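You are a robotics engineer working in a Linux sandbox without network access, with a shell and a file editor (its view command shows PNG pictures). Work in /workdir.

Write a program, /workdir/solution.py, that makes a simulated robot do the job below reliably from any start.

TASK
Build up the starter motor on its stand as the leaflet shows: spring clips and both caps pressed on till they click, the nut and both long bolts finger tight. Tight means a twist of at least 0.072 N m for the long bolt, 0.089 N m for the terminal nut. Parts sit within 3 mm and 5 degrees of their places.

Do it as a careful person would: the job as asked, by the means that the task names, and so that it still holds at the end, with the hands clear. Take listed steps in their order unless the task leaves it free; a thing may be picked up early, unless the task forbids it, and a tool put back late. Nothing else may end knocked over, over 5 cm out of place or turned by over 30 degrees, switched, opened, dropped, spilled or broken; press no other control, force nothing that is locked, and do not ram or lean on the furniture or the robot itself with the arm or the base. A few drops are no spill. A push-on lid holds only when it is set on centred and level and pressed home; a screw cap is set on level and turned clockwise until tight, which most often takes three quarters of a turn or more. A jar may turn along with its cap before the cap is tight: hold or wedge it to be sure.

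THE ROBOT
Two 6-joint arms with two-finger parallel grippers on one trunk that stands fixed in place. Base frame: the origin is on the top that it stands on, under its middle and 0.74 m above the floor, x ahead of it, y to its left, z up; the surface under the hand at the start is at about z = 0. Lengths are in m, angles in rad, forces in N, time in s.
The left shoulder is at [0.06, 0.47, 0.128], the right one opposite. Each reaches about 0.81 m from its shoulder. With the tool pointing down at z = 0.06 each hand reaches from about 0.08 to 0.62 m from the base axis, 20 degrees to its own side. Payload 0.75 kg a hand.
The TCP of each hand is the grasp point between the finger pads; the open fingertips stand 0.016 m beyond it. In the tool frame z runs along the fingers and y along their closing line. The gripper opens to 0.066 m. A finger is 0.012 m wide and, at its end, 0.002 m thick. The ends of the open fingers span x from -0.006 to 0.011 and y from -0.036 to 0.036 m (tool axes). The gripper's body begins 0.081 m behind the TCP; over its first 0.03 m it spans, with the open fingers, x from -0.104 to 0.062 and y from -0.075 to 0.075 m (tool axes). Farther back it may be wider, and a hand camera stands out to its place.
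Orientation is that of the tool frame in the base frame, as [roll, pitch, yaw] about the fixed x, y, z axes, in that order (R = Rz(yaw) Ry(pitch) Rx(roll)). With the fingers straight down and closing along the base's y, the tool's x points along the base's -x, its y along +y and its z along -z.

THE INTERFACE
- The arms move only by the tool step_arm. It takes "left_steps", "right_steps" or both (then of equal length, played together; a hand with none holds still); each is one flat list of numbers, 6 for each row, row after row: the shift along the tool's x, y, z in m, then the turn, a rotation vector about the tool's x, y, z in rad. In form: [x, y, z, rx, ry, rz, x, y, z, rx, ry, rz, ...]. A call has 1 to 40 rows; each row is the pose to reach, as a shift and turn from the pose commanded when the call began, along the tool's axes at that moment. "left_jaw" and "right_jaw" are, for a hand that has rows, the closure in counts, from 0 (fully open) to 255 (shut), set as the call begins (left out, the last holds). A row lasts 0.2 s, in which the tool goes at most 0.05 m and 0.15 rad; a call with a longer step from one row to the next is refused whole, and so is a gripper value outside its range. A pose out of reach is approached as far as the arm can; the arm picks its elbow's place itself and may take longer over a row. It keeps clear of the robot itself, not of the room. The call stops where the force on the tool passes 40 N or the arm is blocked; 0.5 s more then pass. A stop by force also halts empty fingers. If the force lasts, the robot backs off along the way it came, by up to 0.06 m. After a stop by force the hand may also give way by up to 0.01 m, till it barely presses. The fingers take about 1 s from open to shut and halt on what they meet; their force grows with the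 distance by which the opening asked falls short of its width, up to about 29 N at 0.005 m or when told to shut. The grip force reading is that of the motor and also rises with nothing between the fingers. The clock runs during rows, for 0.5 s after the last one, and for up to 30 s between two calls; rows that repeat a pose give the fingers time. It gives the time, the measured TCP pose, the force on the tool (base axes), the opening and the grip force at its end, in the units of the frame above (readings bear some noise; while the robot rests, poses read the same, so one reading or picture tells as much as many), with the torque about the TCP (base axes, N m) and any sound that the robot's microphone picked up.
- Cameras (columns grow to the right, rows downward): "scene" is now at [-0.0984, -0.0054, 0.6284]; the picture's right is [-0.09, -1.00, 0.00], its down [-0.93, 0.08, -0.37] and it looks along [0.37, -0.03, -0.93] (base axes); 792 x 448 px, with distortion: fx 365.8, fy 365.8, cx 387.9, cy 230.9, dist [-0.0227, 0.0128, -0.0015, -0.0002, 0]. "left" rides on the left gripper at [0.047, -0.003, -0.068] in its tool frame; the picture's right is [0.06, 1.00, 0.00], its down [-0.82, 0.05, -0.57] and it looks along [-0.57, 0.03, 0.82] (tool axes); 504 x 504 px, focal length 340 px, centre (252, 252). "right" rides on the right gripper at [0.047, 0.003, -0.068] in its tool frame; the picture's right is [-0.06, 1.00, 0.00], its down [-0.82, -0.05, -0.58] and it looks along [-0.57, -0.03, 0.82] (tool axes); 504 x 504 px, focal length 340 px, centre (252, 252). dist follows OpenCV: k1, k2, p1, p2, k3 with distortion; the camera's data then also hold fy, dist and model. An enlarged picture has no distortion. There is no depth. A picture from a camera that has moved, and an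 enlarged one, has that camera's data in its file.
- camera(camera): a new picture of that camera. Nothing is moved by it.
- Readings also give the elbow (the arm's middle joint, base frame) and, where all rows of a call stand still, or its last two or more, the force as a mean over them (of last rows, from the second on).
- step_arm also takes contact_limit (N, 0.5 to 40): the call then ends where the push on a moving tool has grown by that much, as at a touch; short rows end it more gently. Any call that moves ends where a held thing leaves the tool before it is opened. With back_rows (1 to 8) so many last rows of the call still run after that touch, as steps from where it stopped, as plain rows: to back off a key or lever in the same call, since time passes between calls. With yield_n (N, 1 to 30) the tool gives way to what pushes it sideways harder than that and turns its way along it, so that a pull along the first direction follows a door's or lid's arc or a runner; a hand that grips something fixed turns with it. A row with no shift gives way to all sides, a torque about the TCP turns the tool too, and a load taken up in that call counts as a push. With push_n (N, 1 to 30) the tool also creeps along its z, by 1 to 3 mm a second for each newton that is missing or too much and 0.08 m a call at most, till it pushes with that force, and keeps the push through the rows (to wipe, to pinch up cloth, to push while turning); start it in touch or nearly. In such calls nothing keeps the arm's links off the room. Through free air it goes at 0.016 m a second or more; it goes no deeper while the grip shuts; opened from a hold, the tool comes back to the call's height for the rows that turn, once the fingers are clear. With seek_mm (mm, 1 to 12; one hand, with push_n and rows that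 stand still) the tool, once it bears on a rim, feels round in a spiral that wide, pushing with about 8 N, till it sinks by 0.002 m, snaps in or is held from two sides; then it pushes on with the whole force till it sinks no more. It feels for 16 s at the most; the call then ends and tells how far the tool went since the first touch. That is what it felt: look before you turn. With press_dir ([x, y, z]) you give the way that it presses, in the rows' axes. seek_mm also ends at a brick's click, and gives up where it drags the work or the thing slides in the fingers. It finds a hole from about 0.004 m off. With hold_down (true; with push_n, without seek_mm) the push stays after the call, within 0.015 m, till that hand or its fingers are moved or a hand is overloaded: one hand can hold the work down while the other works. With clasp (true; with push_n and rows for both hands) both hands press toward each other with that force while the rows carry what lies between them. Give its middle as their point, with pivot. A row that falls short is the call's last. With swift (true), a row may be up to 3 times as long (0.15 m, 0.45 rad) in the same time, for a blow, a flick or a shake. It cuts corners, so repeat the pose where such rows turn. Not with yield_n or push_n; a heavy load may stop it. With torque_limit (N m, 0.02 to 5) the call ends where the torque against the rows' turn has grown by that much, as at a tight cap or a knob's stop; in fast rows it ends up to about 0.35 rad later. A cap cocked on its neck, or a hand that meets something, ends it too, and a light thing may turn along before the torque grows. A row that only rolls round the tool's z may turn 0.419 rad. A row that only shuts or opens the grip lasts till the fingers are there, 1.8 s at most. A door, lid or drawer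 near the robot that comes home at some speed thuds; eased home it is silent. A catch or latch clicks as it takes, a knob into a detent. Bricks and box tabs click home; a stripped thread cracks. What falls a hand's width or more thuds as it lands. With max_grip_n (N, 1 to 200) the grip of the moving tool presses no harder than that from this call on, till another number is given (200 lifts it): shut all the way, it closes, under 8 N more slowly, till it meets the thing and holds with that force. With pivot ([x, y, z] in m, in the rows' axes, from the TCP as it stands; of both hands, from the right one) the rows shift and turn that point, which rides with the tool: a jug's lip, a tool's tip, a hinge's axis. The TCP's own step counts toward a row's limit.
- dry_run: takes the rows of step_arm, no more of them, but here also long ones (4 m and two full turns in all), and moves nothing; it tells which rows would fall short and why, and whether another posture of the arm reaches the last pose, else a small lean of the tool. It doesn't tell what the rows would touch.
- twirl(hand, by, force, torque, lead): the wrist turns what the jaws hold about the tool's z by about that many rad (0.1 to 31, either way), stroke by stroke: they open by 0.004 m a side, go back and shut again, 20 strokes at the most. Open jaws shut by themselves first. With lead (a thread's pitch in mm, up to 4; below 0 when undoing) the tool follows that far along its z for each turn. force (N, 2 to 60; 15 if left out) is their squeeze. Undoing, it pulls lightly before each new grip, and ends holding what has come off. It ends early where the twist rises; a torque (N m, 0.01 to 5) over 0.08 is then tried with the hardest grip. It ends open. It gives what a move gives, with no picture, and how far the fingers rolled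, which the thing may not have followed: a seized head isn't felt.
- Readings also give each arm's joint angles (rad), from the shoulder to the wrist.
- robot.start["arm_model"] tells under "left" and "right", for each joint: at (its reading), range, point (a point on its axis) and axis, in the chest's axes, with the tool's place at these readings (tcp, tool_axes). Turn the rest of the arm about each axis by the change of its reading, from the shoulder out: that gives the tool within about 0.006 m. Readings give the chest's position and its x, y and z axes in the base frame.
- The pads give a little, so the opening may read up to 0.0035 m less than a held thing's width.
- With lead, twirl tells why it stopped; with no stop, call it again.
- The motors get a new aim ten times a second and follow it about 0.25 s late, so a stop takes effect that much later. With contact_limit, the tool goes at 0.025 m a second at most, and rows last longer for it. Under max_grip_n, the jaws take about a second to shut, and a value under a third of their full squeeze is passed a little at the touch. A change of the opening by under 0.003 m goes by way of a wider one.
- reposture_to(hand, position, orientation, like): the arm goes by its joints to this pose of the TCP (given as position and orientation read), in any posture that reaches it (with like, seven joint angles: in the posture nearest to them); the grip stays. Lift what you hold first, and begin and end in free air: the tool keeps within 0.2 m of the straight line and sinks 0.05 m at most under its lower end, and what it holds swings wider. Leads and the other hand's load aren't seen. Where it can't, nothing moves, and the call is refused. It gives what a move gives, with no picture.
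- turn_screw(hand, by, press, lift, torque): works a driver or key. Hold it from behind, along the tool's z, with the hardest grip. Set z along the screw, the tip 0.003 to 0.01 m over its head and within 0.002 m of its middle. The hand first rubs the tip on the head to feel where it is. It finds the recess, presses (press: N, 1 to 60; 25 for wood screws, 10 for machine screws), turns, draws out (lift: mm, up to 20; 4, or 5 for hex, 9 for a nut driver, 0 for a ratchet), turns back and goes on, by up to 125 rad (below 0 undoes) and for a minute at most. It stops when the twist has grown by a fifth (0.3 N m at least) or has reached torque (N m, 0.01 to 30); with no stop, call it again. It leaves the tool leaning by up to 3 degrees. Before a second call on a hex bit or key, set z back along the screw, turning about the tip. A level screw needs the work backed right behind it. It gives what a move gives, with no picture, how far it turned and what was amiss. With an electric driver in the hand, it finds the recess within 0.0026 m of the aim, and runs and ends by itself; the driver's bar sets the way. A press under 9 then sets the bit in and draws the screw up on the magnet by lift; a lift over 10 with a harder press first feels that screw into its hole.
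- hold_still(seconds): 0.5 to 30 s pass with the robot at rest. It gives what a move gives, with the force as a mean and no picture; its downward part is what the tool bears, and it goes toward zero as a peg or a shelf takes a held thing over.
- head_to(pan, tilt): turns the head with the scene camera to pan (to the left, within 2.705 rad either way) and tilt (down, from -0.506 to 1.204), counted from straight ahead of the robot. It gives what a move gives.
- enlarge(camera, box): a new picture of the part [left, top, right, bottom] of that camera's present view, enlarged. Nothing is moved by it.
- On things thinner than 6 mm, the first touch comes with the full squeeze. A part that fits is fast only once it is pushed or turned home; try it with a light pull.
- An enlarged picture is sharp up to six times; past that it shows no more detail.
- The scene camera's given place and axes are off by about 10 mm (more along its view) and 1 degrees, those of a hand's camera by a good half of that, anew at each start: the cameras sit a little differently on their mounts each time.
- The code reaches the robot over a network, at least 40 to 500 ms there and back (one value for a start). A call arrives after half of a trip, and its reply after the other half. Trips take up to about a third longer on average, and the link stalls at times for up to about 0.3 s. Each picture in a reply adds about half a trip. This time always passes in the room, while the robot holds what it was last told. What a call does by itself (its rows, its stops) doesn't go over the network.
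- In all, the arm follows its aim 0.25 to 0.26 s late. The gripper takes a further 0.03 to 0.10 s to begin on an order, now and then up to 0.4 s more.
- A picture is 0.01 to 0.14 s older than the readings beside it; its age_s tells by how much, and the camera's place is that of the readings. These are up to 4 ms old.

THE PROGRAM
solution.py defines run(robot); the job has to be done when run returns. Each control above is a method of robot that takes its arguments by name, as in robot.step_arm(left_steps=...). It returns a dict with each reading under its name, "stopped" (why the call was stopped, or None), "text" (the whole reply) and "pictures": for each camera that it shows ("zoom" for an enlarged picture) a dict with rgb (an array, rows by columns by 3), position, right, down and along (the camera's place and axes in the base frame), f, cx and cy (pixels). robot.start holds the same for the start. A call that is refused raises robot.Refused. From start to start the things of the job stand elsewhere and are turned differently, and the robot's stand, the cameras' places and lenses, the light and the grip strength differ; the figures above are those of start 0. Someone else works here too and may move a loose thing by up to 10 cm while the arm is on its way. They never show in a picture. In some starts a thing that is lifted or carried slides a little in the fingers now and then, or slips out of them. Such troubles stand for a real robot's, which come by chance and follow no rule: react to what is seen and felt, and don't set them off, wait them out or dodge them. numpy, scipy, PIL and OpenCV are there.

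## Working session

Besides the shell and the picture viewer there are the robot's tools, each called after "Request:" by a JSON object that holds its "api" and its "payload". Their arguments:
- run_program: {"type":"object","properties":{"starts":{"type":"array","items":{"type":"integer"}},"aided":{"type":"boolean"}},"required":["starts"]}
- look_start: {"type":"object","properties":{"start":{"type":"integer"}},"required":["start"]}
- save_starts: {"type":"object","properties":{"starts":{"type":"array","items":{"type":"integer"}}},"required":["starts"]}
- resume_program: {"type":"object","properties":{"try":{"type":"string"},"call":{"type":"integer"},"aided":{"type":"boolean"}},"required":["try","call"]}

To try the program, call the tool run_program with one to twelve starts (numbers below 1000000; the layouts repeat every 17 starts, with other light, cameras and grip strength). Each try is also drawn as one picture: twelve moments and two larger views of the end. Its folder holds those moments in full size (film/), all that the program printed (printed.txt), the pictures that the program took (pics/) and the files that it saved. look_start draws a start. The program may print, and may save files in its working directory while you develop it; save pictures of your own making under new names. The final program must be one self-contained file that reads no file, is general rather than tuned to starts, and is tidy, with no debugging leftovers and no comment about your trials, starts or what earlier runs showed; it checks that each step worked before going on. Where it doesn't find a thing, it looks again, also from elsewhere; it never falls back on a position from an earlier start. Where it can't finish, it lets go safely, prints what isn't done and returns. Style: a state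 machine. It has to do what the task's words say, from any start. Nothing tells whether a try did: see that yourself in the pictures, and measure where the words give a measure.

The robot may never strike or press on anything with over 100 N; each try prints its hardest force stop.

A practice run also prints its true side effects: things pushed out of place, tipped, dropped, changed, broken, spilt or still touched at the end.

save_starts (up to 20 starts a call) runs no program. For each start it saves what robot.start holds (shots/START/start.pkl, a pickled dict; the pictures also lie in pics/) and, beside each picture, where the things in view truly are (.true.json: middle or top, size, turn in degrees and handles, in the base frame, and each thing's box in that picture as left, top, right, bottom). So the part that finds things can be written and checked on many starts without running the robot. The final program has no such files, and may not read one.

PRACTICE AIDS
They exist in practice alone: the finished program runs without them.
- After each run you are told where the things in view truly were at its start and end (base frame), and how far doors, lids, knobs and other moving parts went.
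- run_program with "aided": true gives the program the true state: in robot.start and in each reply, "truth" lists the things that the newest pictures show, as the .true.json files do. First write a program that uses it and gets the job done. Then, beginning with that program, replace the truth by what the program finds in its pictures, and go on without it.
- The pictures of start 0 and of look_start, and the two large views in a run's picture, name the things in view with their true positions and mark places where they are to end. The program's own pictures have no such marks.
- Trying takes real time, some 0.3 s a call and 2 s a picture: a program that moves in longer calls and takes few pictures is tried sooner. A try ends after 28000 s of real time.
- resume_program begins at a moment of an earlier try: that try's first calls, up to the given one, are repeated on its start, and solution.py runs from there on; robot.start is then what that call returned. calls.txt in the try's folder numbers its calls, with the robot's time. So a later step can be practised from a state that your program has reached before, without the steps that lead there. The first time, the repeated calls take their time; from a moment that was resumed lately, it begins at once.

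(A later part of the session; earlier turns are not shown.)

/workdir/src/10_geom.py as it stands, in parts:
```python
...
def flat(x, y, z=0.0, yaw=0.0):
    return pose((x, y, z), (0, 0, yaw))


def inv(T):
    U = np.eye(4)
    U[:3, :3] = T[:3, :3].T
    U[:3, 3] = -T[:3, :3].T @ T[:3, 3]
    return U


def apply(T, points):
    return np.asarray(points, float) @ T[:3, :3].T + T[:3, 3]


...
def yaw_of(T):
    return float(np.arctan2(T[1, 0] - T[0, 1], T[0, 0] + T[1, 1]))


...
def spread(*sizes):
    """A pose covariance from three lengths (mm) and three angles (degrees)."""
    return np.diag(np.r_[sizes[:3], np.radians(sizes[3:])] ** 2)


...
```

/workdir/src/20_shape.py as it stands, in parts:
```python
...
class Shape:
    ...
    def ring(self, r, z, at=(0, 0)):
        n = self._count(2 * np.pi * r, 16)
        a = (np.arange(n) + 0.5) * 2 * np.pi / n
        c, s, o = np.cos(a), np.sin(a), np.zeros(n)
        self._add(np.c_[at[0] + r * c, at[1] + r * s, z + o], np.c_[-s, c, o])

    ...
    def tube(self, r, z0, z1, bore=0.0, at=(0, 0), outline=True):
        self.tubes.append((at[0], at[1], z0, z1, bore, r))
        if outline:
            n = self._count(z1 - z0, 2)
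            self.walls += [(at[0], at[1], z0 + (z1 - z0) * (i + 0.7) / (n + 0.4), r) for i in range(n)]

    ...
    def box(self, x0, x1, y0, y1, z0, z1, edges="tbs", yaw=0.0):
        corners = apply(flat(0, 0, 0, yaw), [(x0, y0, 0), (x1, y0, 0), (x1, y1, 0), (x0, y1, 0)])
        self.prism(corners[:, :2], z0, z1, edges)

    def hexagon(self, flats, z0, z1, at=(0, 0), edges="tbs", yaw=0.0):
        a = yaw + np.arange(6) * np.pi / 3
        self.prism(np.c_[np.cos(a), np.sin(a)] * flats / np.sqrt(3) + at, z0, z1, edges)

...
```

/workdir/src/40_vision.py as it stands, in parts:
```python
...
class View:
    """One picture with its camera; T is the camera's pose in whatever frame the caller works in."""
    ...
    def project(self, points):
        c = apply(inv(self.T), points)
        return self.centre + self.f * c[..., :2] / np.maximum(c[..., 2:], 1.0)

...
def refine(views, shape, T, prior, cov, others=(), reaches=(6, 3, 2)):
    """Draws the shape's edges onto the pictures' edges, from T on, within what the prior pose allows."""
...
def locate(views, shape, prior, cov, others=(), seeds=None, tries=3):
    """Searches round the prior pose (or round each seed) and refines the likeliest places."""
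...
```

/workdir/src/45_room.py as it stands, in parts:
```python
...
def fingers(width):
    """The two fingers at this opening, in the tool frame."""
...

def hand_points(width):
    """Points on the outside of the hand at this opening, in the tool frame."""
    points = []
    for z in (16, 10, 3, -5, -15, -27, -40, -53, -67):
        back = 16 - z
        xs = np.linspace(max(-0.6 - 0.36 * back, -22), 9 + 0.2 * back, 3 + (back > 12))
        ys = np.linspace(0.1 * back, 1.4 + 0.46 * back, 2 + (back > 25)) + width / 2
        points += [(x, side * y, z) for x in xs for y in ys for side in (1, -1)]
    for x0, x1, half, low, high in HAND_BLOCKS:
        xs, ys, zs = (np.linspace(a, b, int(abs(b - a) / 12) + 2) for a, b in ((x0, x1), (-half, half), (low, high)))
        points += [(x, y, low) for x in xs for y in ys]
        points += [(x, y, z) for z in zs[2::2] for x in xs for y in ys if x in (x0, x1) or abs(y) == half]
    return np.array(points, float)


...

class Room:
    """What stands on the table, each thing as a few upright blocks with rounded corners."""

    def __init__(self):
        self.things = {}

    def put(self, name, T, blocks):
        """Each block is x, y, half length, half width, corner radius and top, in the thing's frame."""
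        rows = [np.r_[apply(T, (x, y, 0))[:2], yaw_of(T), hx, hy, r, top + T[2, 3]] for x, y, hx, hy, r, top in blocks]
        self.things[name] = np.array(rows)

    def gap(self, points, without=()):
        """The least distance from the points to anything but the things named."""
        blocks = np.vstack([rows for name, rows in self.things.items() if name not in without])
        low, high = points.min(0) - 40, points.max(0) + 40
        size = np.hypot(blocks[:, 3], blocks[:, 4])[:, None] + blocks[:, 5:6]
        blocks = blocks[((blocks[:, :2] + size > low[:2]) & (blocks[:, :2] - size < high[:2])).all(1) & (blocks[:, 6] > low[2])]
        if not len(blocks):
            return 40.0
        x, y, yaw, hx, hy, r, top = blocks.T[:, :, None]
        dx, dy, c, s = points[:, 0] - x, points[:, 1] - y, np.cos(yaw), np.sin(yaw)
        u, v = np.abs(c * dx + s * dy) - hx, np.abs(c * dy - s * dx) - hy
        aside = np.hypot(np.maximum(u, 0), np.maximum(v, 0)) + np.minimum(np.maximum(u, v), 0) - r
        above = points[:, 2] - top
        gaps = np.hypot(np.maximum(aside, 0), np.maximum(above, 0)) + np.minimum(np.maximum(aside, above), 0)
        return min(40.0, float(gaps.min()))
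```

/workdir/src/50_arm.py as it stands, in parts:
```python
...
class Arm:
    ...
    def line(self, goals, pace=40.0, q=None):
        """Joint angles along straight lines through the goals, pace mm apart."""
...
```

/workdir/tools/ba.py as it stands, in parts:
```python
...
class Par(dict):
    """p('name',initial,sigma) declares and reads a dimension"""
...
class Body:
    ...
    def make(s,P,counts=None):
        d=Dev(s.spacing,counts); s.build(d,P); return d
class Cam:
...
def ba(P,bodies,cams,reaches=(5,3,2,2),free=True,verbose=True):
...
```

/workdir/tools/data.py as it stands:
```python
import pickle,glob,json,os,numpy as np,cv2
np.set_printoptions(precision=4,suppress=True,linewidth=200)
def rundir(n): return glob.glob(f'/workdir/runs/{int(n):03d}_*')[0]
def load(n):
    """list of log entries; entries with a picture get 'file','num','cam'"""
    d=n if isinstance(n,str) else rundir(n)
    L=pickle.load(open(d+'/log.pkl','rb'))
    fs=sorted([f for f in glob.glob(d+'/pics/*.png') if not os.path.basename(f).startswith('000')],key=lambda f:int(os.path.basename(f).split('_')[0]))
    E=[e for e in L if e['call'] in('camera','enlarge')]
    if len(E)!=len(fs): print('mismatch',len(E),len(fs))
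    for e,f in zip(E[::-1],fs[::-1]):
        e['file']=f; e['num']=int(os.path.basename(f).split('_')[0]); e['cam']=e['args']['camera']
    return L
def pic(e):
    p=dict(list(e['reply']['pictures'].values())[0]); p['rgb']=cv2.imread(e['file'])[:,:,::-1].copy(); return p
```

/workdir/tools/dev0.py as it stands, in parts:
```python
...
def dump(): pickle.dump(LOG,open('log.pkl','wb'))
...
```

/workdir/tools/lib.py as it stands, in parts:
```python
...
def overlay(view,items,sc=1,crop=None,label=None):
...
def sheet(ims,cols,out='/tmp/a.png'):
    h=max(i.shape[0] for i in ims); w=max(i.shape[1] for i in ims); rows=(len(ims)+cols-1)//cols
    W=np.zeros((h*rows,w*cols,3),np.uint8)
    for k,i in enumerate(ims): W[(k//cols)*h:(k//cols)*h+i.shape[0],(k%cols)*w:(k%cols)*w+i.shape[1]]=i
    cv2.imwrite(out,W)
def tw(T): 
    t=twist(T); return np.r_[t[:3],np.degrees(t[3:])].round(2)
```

View /tmp/a.png

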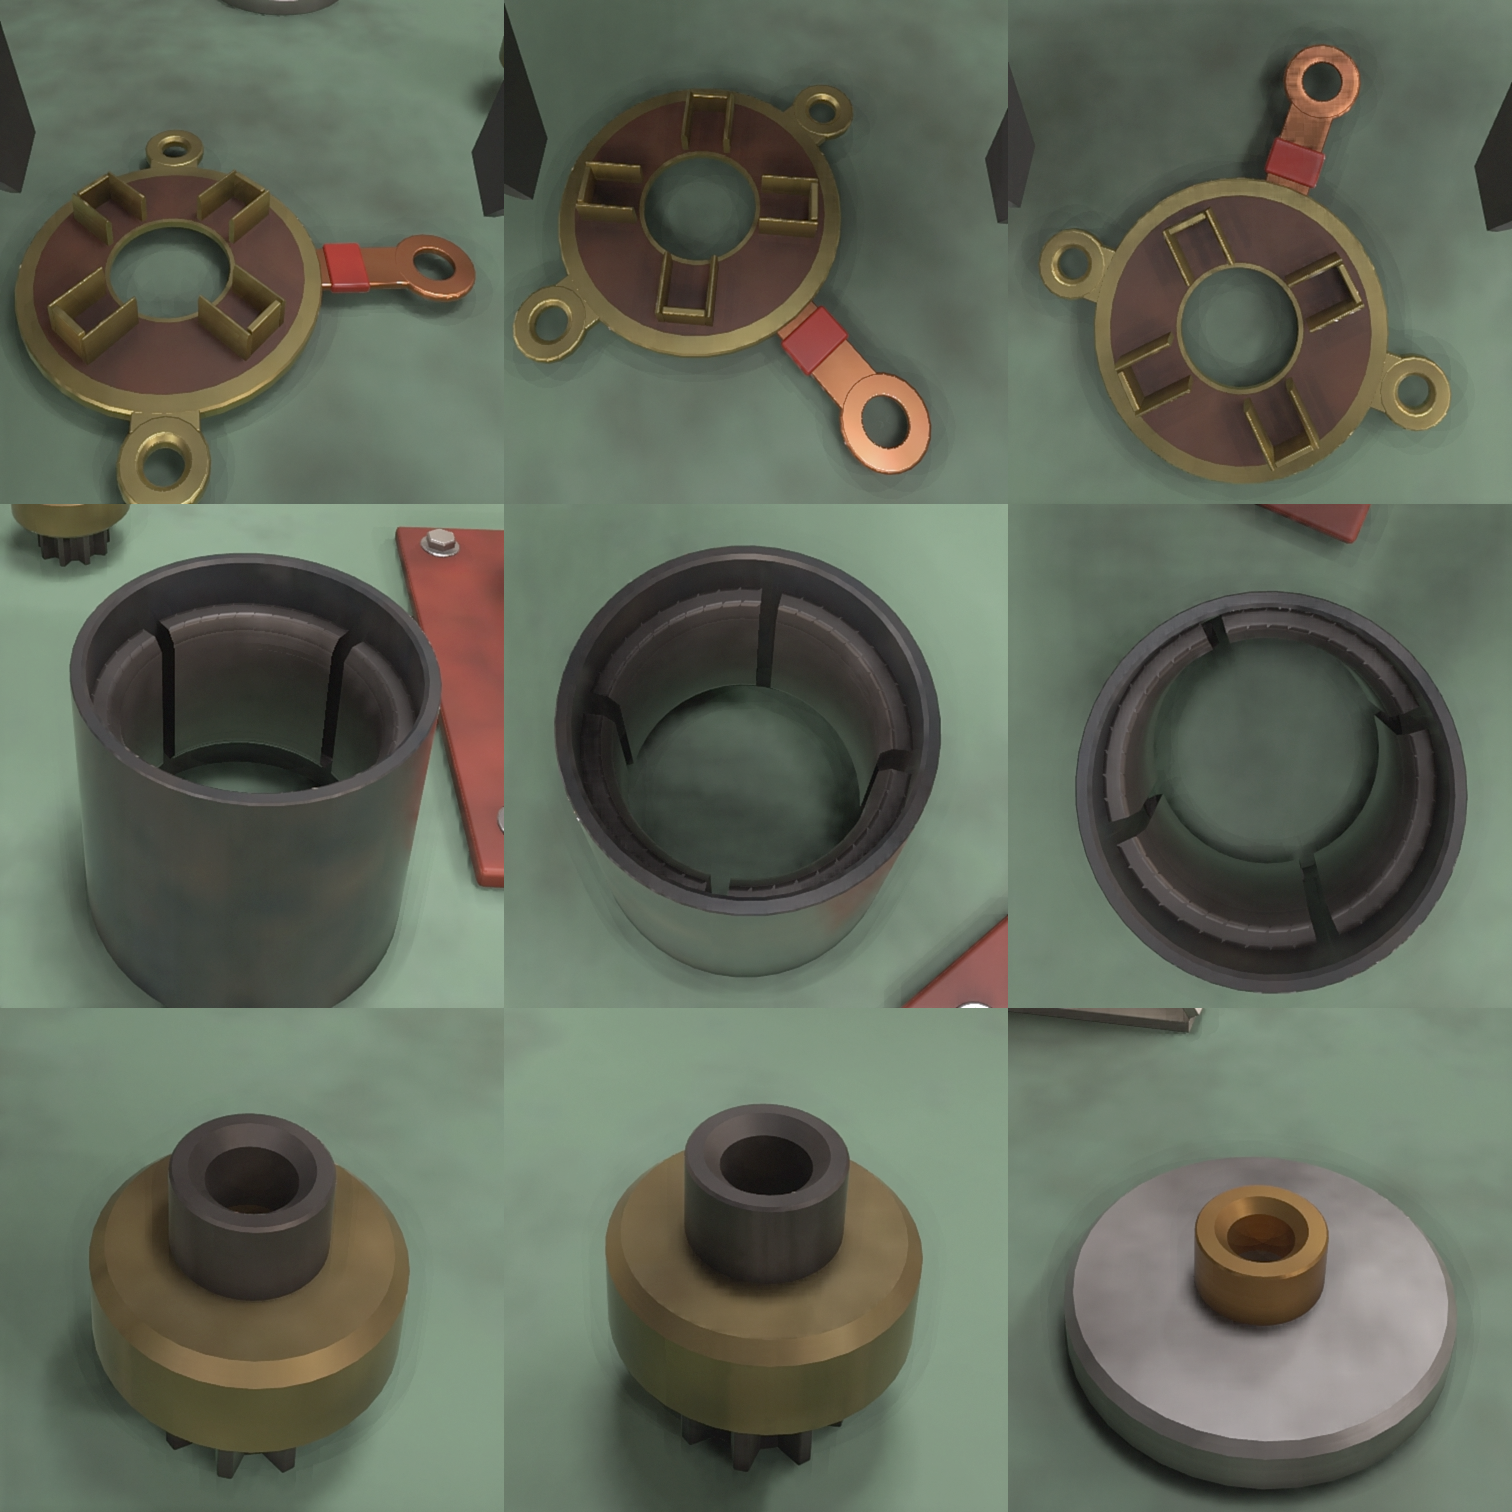

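View /tmp/b.png

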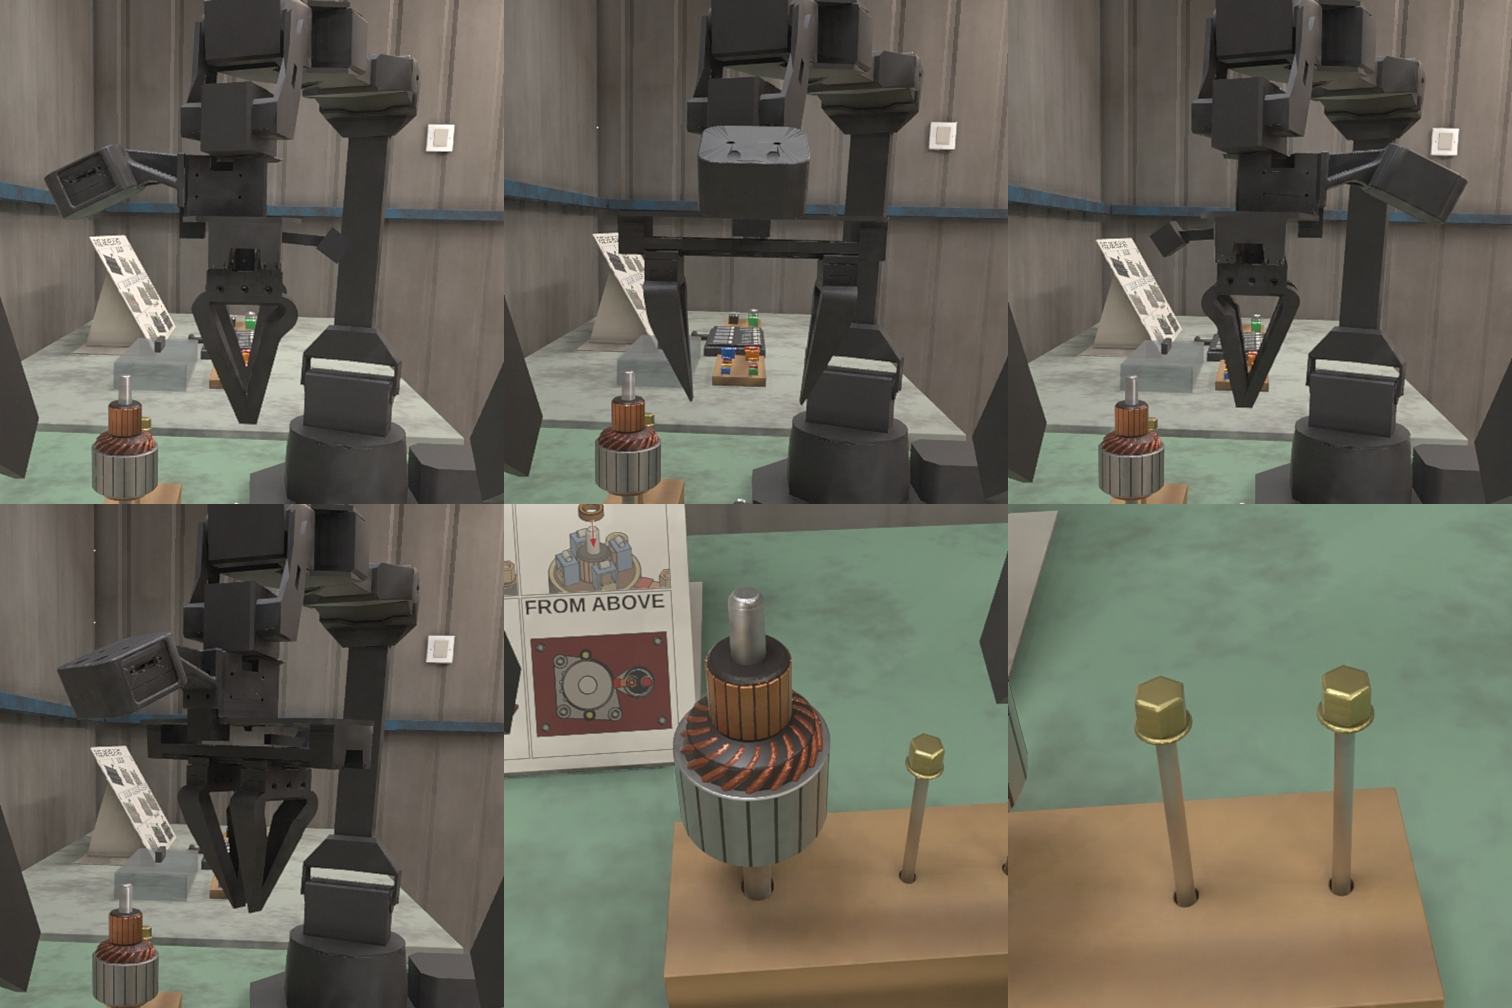

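```bash
cd /workdir && python - <<'E'
s=open('src/45_room.py').read()
a=s.index('def hand_points'); b=s.index('class Room')
s=s[:a]+'''@lru_cache(maxsize=None)
def hand_points(width):
    """Points on the outside of the hand at this opening, in the tool frame."""
    points = []
    for z in (16, 10, 3, -5, -15, -26, -37, -48, -62):
        back = 16 - z
        xs = np.linspace(max(-0.6 - 0.36 * back, -25), min(9 + 0.25 * back, 26), 3 + (back > 12) + (back > 40))
        ys = np.linspace(0.1 * back, min(1.4 + 0.44 * back, 28), 2 + (back > 25)) + width / 2
        points += [(x, side * y, z) for x in xs for y in ys for side in (1, -1)]
    rail, camera, housing, motor = (-22, 22, 76, -76, -102), (22, 62, 11, -66, -92), (-105, -40, 24, -97, -138), (-40, 26, 26, -88, -160)
    for x0, x1, half, low, high in (rail, camera, housing, motor):
        xs, ys, zs = (np.linspace(a, b, int(abs(b - a) / 12) + 2) for a, b in ((x0, x1), (-half, half), (low, high)))
        points += [(x, y, low) for x in xs for y in ys]
        points += [(x, y, z) for z in zs[:0:-2] for x in xs for y in ys if x in (x0, x1) or abs(y) == half]
    return np.array(points, float)


'''+s[b:]
open('src/45_room.py','w').write(s)
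s=open('src/10_geom.py').read()
open('src/10_geom.py','w').write("from functools import lru_cache\n\n"+s)
E
cat > t9.py <<'E'
import sys; sys.path.insert(0,'tools')
from lib import *
L=load(10); ims=[]
for e in [e for e in L if e['tag']=='other' and 'file' in e][:3]:
    v=View(pic(e),e['T']); im=(255*(v.rgb[:,:,::-1]/255.)**0.6).astype(np.uint8).copy()
    for p in v.project(apply(e['other'],hand_points(e['w']))): cv2.circle(im,tuple(np.round(p).astype(int)),1,(0,255,255),-1)
    ims.append(im[::-1,::-1])
sheet(ims,3); print(len(hand_points(66)))
E
python t9.py
```

```text
593
```

View /tmp/a.png

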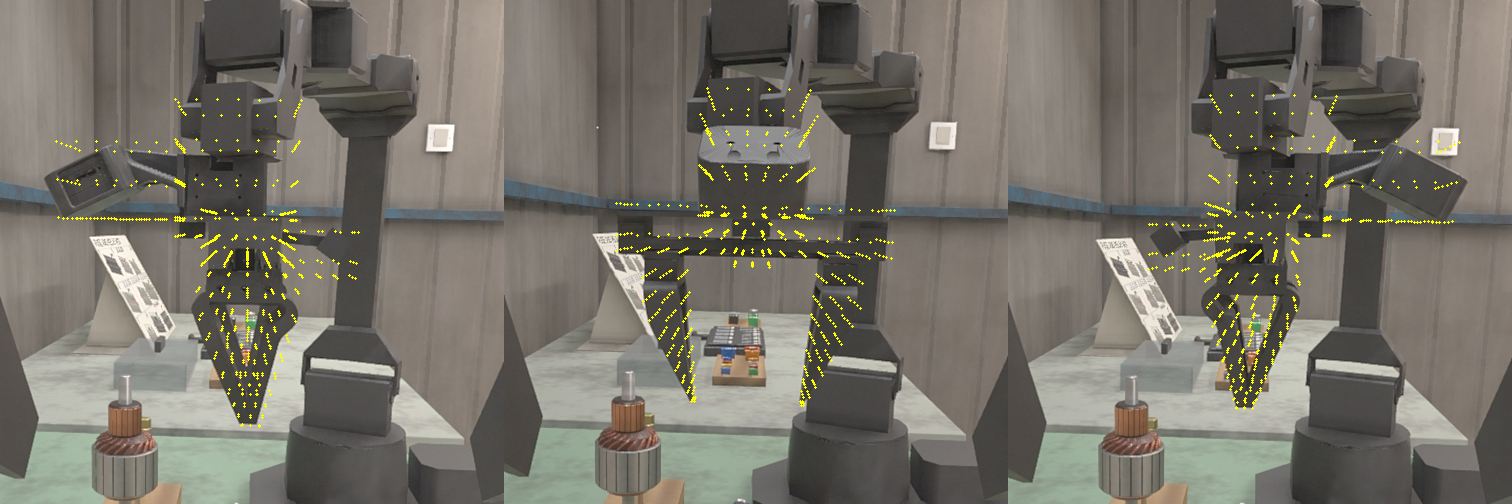

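```bash
cd /workdir && sed -i 's/(22, 62, 11, -66, -92), (-105, -40, 24, -97, -138)/(22, 62, 10, -70, -92), (-113, -40, 24, -97, -138)/' src/45_room.py && cat > tools/parts.py <<'E'
import numpy as np
from lib import *
def R(s,p,n,r,z,at=(0,0)): s.name=n; s.ring(p(n+'r',r),p(n+'z',z),at)
def pinion(s,p):
    s.tube(p('R',20),p('z0',14),p('z1',29)); s.tube(p('h',9),p('z1'),p('top',43)-0.6,p('b',5.2))
    s.tube(p('R')-2,p('z1'),p('z1')+1,outline=False); s.tube(11,0,p('z0'),outline=False)
    s.name='sh'; s.ring(p('R'),p('z1')); R(s,p,'c',18,31); s.name='lo'; s.ring(p('R'),p('z0')); s.name='hb'; s.ring(p('h'),p('cz'))
    s.name='ht'; s.ring(p('h'),p('hz',42.3)); s.name='top'; s.ring(p('t1',8.3),p('top')); s.name='t2'; s.ring(p('t2',7.2),p('top')); s.name='b'; s.ring(p('b'),p('bz',41))
def plate(s,p):
    s.tube(p('R',31.5),p('z0',0.5),p('z1',8)); s.tube(p('h',8.5),p('z1'),p('top',19)-0.6,p('b',5.2))
    s.name='sh'; s.ring(p('R'),p('z1')); R(s,p,'c',30,9); s.name='lo'; s.ring(p('R'),p('z0')); s.name='hb'; s.ring(p('h'),p('cz'))
    s.name='ht'; s.ring(p('h'),p('hz',18.3)); s.name='top'; s.ring(p('t1',8),p('top')); s.name='t2'; s.ring(p('t2',6.3),p('top')); s.name='b'; s.ring(p('b'),p('bz',17.5))
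def housing(s,p):
    s.tube(p('R',35),p('z0',1),p('top',64)-0.5,p('ri',32)); s.tube(32,12,50,26,outline=False)
    s.name='o'; s.ring(p('R'),p('z1',63.5)); s.name='i'; s.ring(p('ri'),p('top')); s.name='lo'; s.ring(p('R'),p('z0'))
def collar(s,p):
    s.tube(p('R',9.5),0.3,p('z1',6.5),p('b',5.3))
    s.name='o'; s.ring(p('R'),p('z1')); s.name='t2'; s.ring(p('t2',6.5),p('top',7)); s.name='b'; s.ring(p('b'),p('bz',5.8)); s.name='lo'; s.ring(p('R'),p('z0',0.3)); s.name='bl'; s.ring(p('b'),p('blz',1))
def cap(s,p):
    s.tube(p('R',13),0.2,p('z1',9)); s.name='o'; s.ring(p('R'),p('z1')); R(s,p,'t',12.2,10); s.name='lo'; s.ring(p('R'),p('z0',0.3))
def red(s,p):
    s.tube(p('R',7.5),0.2,p('z1',16)); s.name='o'; s.ring(p('R'),p('z1')); R(s,p,'t',6.6,17); s.name='lo'; s.ring(p('R'),p('z0',0.3)); R(s,p,'g',7.5,13)
def brush(s,p):
    s.box(-p('a',6),p('a'),-p('b',4),p('b'),p('z0',0,0.01),p('top',16))
def clip(s,p):
    a,b,t,top=p('a',6),p('b',8),p('t',1),p('top',19.5)
    s.name='top'; s.box(-a,a,-b,b,top-t,top,'t')
    for g in(1,-1):
        s.name='leg'; s.box(-a,a,g*(b-t),g*b,0,top,''); s.line((-a,g*b,0),(a,g*b,0))
        for x in(a,-a): s.line((x,g*b,0),(x,g*b,top))
def nut(s,p):
    s.name='hex'; s.hexagon(p('af',13),p('fz',1.5),p('top',18),edges='ts'); s.name='f'; s.tube(p('R',8),0,p('fz'),outline=False); s.ring(p('R'),p('f2',0.8)); s.name='b'; s.ring(p('b',4.4),p('top'))
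def cover(s,p):
    s.tube(p('R',35.3),p('z0',0.3),p('z1',31)); s.name='o'; s.ring(p('R'),p('z1')); R(s,p,'c',34,32.5); s.name='lo'; s.ring(p('R'),p('z0'))
    s.tube(p('h',11),p('cz'),p('hz',45),5); s.name='ht'; s.ring(p('h'),p('hz')); R(s,p,'t',10,46); s.name='hb'; s.ring(p('h'),p('cz')); s.name='bush'; s.ring(p('br',6.3),p('tz'))
    for x in(p('ex',43.4),-p('ex')):
        s.name='ear'; s.tube(p('er',7),p('e0',0.5),p('ez',30),at=(x,0)); s.ring(p('er'),p('ez'),(x,0)); s.name='el'; s.ring(p('er'),p('e0'),(x,0)); s.name='eh'; s.ring(p('eh',3),p('ehz',28),(x,0))
def holder(s,p):
    s.tube(p('R',35),0,p('z1',3.5),p('ri',14.3),outline=False); s.name='o'; s.ring(p('R'),p('zo',3)); s.name='m'; s.ring(p('rm',31),p('z1')); s.name='i'; s.ring(p('ri'),p('zi',3.3)); s.name='i2'; s.ring(p('ri2',15.3),p('z1'))
    for x in(p('ex',43.4),-p('ex')):
        s.name='ear'; s.ring(p('er',7.5),p('ez',3),(x,0)); s.name='eh'; s.ring(p('eh',3.3),p('ehz',2),(x,0))
    s.name='eye'; a=(0,p('sy',-62.3)); s.ring(p('sr',8),p('sz',3),a); s.name='eyeh'; s.ring(p('sh',4.5),p('sz'),a)
    s.name='red'; s.box(-p('rx',5.5),p('rx'),p('r0',-45),p('r1',-37),0,p('rz',4.5),'t')
    for k in range(4):
        y=np.pi/4+k*np.pi/2; s.name='box'
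        for g in(1,-1): s.box(p('b0',15),p('b1',27.5),g*p('bi',4.5),g*p('bo',5.7),p('z1'),p('bz',14),'t',y)
        s.box(p('b2',26.3),p('b1'),-p('bi'),p('bi'),p('z1'),p('bz'),'t',y)
def armature(s,p):
    s.tube(p('s',5),40,p('c0',76)); s.tube(p('R',24.5),p('c0'),p('c1',111)); s.tube(p('k',13),p('k0',128),p('k1',152)); s.tube(p('s'),p('k1'),p('top',178)-1)
    s.tube(19,p('c1'),p('c1')+9,outline=False)
    s.name='c0'; s.ring(p('R'),p('c0')); s.name='c1'; s.ring(p('R'),p('c1')); s.name='k1'; s.ring(p('k'),p('k1')); s.name='k0'; s.ring(p('k'),p('k0')); s.name='top'; s.ring(p('t',4.3),p('top')); s.name='sb'; s.ring(p('s'),p('sb',153))
def bolt(s,p):
    s.tube(p('s',2.6),40,p('f0',105)); s.name='f'; s.tube(p('R',6.5),p('f0'),p('f0')+1.5,outline=False); s.ring(p('R'),p('f1',106)); s.name='hex'; s.hexagon(p('af',10),p('f0')+1.5,p('top',117),edges='ts')
def rack(s,p):
    s.box(p('x0',-30),p('x1',30),p('y0',-75),p('y1',75),0,p('top',45))
E
cat > tools/fitpart.py <<'E'
from ba import *
import parts,os
def fit(name,run,tag,xy,yaws=(0,),z=0,reaches=(12,8,5,3,2,2),show=3,use=None,size=380,init={},spacing=0.6):
    L=load(run); E=[e for e in L if e['tag']==tag and e['call']=='enlarge']
    if use: E=[E[i] for i in use]
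    vs=[View(pic(e),e['T'].copy()) for e in E]; P=Par(); b=Body(getattr(parts,name),None or flat(*xy,z),None,spacing); sh=b.make(P); P.update(init); P.ini.update(init); sh=b.make(P)
    oth=[[(fingers(e.get('w',66)),e.get('tool',None) if 'tool' in e else [x for x in L if x['n']==e['n']-1][0]['tool'],2)] for e in E]
    cov=spread(6,6,0.7,.3,.3,30); best=None
    for k in range(len(vs)):
        f=locate([vs[k]],sh,b.T,cov,oth[k],[flat(*xy,z,y) for y in yaws],4); f=refine(vs,sh,f.T,f.T,cov,(),(14,9,6,4))
        if best is None or f.score>best.score: best=f
    b.T=best.T; b.T0=flat(*best.T[:2,3],z,yaw_of(best.T)); b.cov=cov
    cams=[Cam([v],v.T.copy(),spread(.6,.6,.6,.15,.15,.15)) for v in vs]
    for c,o in zip(cams,oth): c.others=[(a,inv(c.T)@U,g) for a,U,g in o]
    print('==',name); ba(P,[b],cams,reaches); print('pose',tw(b.T),'cams',[float(np.abs(tw(inv(c.T0)@c.T)[:3]).max()) for c in cams])
    pickle.dump(dict(P),open(f'/workdir/tools/dim_{name}.pkl','wb'))
    return [cv2.resize(overlay(v,[(b.make(P),b.T)],2)[::-1,::-1],(size,size),interpolation=cv2.INTER_AREA) for v in vs[:show]]
E
cat > t11.py <<'E'
import sys; sys.path.insert(0,'tools')
from fitpart import *
r=np.radians
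ims=fit('pinion',10,'drive pinion',(245,193),show=2)+fit('housing',10,'field housing',(118,134),show=2)+fit('plate',10,'round centre plate',(337,282),show=1)
ims+=fit('cover',10,'eared end cover',(37,258),r([-20,-15,-25]),show=2)+fit('holder',10,'strapped brush holder',(169,305),r([5,0,10]),show=2)
ims+=fit('armature',10,'armature',(262,-251),z=4,show=2)+fit('bolt',10,'bolt',(262,-308),r([0,15,30,45]),z=4,show=1)
sheet(ims,4)
E
time python t11.py | cut -c1-420
```

```text
== pinion
R=20.10 z0=15.74(~0.5) z1=27.31(~0.5) h=10.03 top=41.50(~0.5) b=5.71 cr=18.11 cz=29.43(~0.5) hz=41.03(~0.5) t1=7.72 t2=7.72 bz=39.43(~0.5)
scores 0:sh=0.76 0:c=0.62 0:lo=0.72 0:hb=0.40 0:ht=0.71 0:top=0.68 0:t2=0.68 0:b=0.84 0:walls=0.64 cam:0=0.67 cam:1=0.70 cam:2=0.67 cam:3=0.70 cam:4=0.65
pose [240.78 191.7   -1.28   0.01   0.11   0.43] cams [0.37, 0.46, 0.2, 0.15, 0.86]
== housing
R=35.04 z0=-1.37(~0.7) top=61.79(~0.6) ri=32.04 z1=62.37(~0.6)
scores 0:o=0.76 0:i=0.75 0:lo=0.76 0:walls=0.66 cam:0=0.76 cam:1=0.73 cam:2=0.72 cam:3=0.73 cam:4=0.77
pose [113.63 132.48  -1.24   0.1   -0.1   -0.31] cams [1.02, 0.61, 0.64, 0.48, 0.36]
== plate
R=30.81(~0.3) z0=1.19(~0.7) z1=7.47(~0.6) h=10.27 top=18.90(~0.6) b=5.24(~0.2) cr=29.26(~0.3) cz=9.05(~0.6) hz=18.47(~0.6) t1=7.20 t2=7.20 bz=16.91(~0.6)
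scores 0:sh=0.53 0:c=0.75 0:lo=0.71 0:hb=0.63 0:ht=0.66 0:top=0.80 0:t2=0.80 0:b=0.87 0:walls=0.75 cam:0=0.68
pose [333.34 282.99  -0.07  -0.25   0.2    3.44] cams [0.05]
== cover
R=35.52 z0=-0.28(~0.6) z1=29.75(~0.5) cr=34.02 cz=31.28(~0.5) h=10.96 hz=43.97(~0.5) tr=9.76 tz=45.22(~0.5) br=5.34 ex=42.97(~0.2) er=7.49 e0=0.03(~0.7) ez=31.06(~0.5) eh=3.00(~1.5) ehz=28.00(~1.5)
scores 0:o=0.58 0:c=0.68 0:lo=0.63 0:ht=0.54 0:t=0.58 0:hb=0.61 0:bush=0.70 0:ear=0.56 0:el=0.55 0:walls=0.53 cam:0=0.61 cam:1=0.61 cam:2=0.58
pose [ 32.18 256.57  -0.93   0.07  -0.16 -19.51] cams [0.89, 0.44, 0.35]
== holder
R=35.13 z1=4.26(~0.5) ri=14.05 zo=3.31(~0.5) rm=31.23 zi=4.19(~0.5) ri2=14.05 ex=43.45(~0.2) er=8.08 ez=4.12(~0.5) eh=3.80 ehz=3.24(~0.5) sy=-62.68(~0.2) sr=9.12 sz=3.26(~0.5) sh=4.97 rx=6.30 r0=-45.64(~0.2) r1=-37.41 rz=4.02(~0.5) b0=15.13 b1=28.71 bi=5.29 bo=5.32 bz=12.09(~0.5) b2=27.36
scores 0:o=0.54 0:m=0.84 0:i=0.77 0:i2=0.77 0:ear=0.53 0:eh=0.68 0:eye=0.60 0:eyeh=0.82 0:red=0.60 0:box=0.61 cam:0=0.63 cam:1=0.61 cam:2=0.70 cam:3=0.73 cam:4=0.70
pose [162.98 309.59   0.48   0.07  -0.01   4.71] cams [0.22, 0.22, 0.33, 0.25, 0.33]
== armature
s=5.04 c0=83.91(~0.6) R=24.03 c1=115.38(~0.5) k=12.35 k0=128.21(~0.5) k1=149.48(~0.5) top=172.68(~0.5) t=3.11 sb=151.38(~0.5)
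scores 0:c0=0.43 0:c1=0.48 0:k1=0.68 0:k0=0.53 0:top=0.53 0:sb=0.55 0:walls=0.49 cam:0=0.50 cam:1=0.54 cam:2=0.51 cam:3=0.50 cam:4=0.51
pose [ 258.34 -253.02    4.66    0.08   -0.03  -11.57] cams [0.87, 0.6, 0.78, 0.81, 0.64]
== bolt
s=2.32 f0=104.98(~1.5) R=6.28 f1=105.55(~0.7) af=9.83 top=113.30(~0.7)
scores 0:f=0.61 0:hex=0.48 0:walls=0.64 cam:0=0.69 cam:1=0.49 cam:2=0.48 cam:3=0.62 cam:4=0.65
pose [ 256.59 -311.47    3.09   -0.11    0.48   60.36] cams [0.91, 0.2, 1.03, 0.32, 0.43]
real	0m16.847s
user	0m20.325s
sys	0m0.405s
```

View /tmp/a.png

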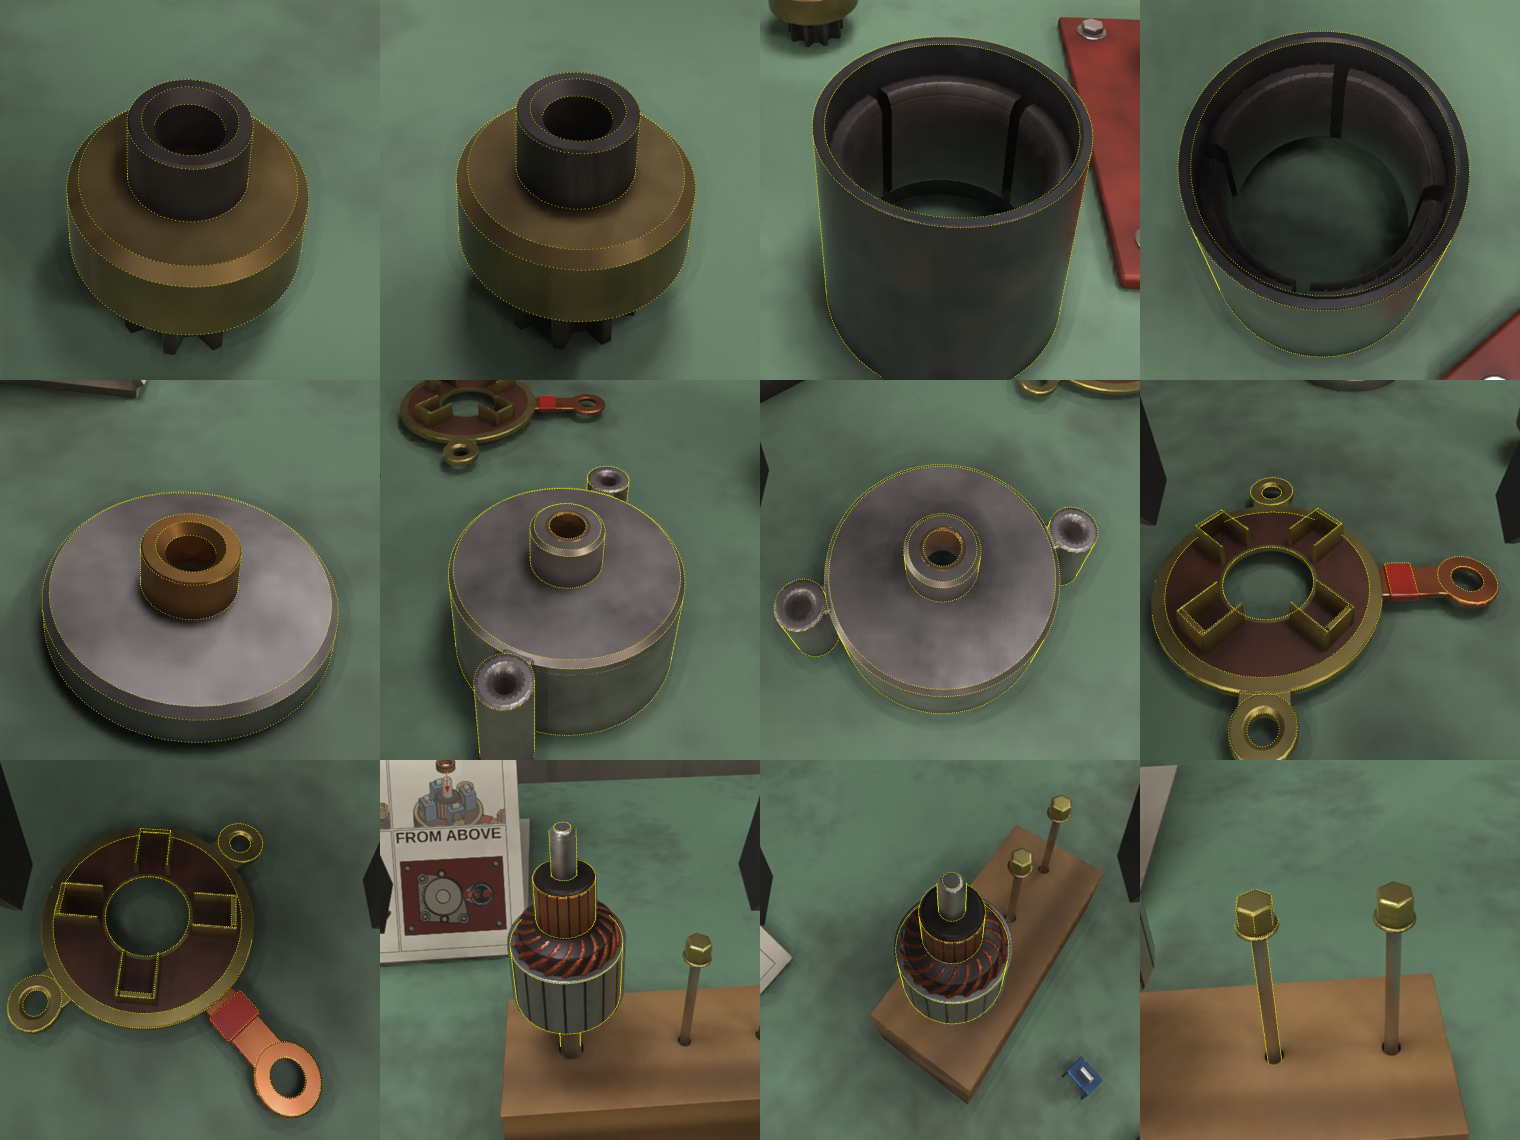

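```bash
cd /workdir && cat > t11.py <<'E'
import sys; sys.path.insert(0,'tools')
from fitpart import *
r=np.radians
ims=fit('brush',8,'brush',(135,-200),r([-96,-85,-105]),z=-2.5,show=2,spacing=.3)+fit('clip',8,'clip',(78,-92),r([-66,-56,24,34]),z=-2.5,show=2,spacing=.3,reaches=(20,12,8,5,3,2))
ims+=fit('nut',8,'nut',(34,-220),r([0,15,30,45]),z=-2.5,show=2,spacing=.3,reaches=(25,18,12,8,5,3,2))+fit('cap',8,'cap',(14,-272),z=-2.5,show=2,spacing=.3,reaches=(25,18,12,8,5,3,2))
ims+=fit('collar',8,'thrust collar',(24,72),z=-2.5,show=1,spacing=.3)+fit('red',8,'red',(85,-335),z=-2.5,show=2,spacing=.3,reaches=(25,18,12,8,5,3,2))
ims+=fit('rack',10,'armature',(260,-295),z=-2.5,show=1,reaches=(30,20,12,8,5,3,2))
sheet(ims,4)
E
time python t11.py | cut -c1-420
```

```text
== brush
a=5.82 b=3.90 z0=-0.00 top=15.44
scores 0:=0.57 cam:0=0.62 cam:1=0.50 cam:2=0.53 cam:3=0.62
pose [ 132.2  -202.63   -2.67   -0.11    0.04  -95.48] cams [1.73, 1.6, 0.57, 0.56]
== clip
a=5.95 b=8.17 t=1.00(~1.5) top=18.43
scores 0:top=0.70 0:leg=0.63 cam:0=0.56 cam:1=0.81 cam:2=0.71
pose [ 76.04 -92.77  -2.6   -0.75   0.02 -64.99] cams [0.61, 1.29, 1.47]
== nut
af=13.08 fz=1.50(~1.5) top=15.82(~0.7) R=7.90 f2=1.65(~0.7) b=4.38
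scores 0:hex=0.55 0:f=0.69 0:b=0.64 cam:0=0.58 cam:1=0.60 cam:2=0.67 cam:3=0.55
pose [  33.23 -215.13   -2.79    0.21    0.26   13.02] cams [0.66, 0.29, 0.58, 0.21]
== cap
R=13.36 z1=9.37(~0.6) tr=13.36 tz=9.37(~0.6) z0=-0.41(~0.6)
scores 0:o=0.59 0:t=0.59 0:lo=0.38 0:walls=0.46 cam:0=0.53 cam:1=0.61 cam:2=0.53 cam:3=0.54
pose [  14.41 -274.03   -2.72   -0.1    -0.11    1.52] cams [0.62, 0.98, 2.37, 1.08]
== collar
R=9.47 z1=6.27(~0.6) b=5.48 t2=6.47 top=6.76(~0.6) bz=5.74(~0.6) z0=0.13(~0.6) blz=0.81(~0.6)
scores 0:o=0.71 0:t2=0.85 0:b=0.76 0:lo=0.67 0:bl=0.53 0:walls=0.50 cam:0=0.74 cam:1=0.67 cam:2=0.75
pose [24.31 73.14 -2.69  0.19 -0.15  5.17] cams [0.37, 0.48, 0.32]
== red
R=7.52 z1=15.54(~0.6) tr=7.52 tz=15.54(~0.6) z0=0.61(~0.6) gr=7.54 gz=12.34(~0.6)
scores 0:o=0.66 0:t=0.66 0:lo=0.80 0:g=0.55 0:walls=0.60 cam:0=0.79 cam:1=0.80 cam:2=0.73 cam:3=0.22
pose [  89.45 -341.32   -3.      0.21    0.01    2.81] cams [0.22, 0.52, 0.59, 0.62]
== rack
x0=-31.65(~1.0) x1=31.62(~1.0) y0=-74.08(~1.1) y1=74.28(~1.1) top=51.80(~0.4)
scores 0:=0.59 cam:0=0.63 cam:1=0.64 cam:2=0.44 cam:3=0.52 cam:4=0.63
pose [ 256.28 -292.01   -1.6     0.08   -0.02    0.13] cams [1.25, 1.04, 3.54, 1.23, 1.34]
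real	0m8.742s
user	0m8.710s
sys	0m0.485s
```

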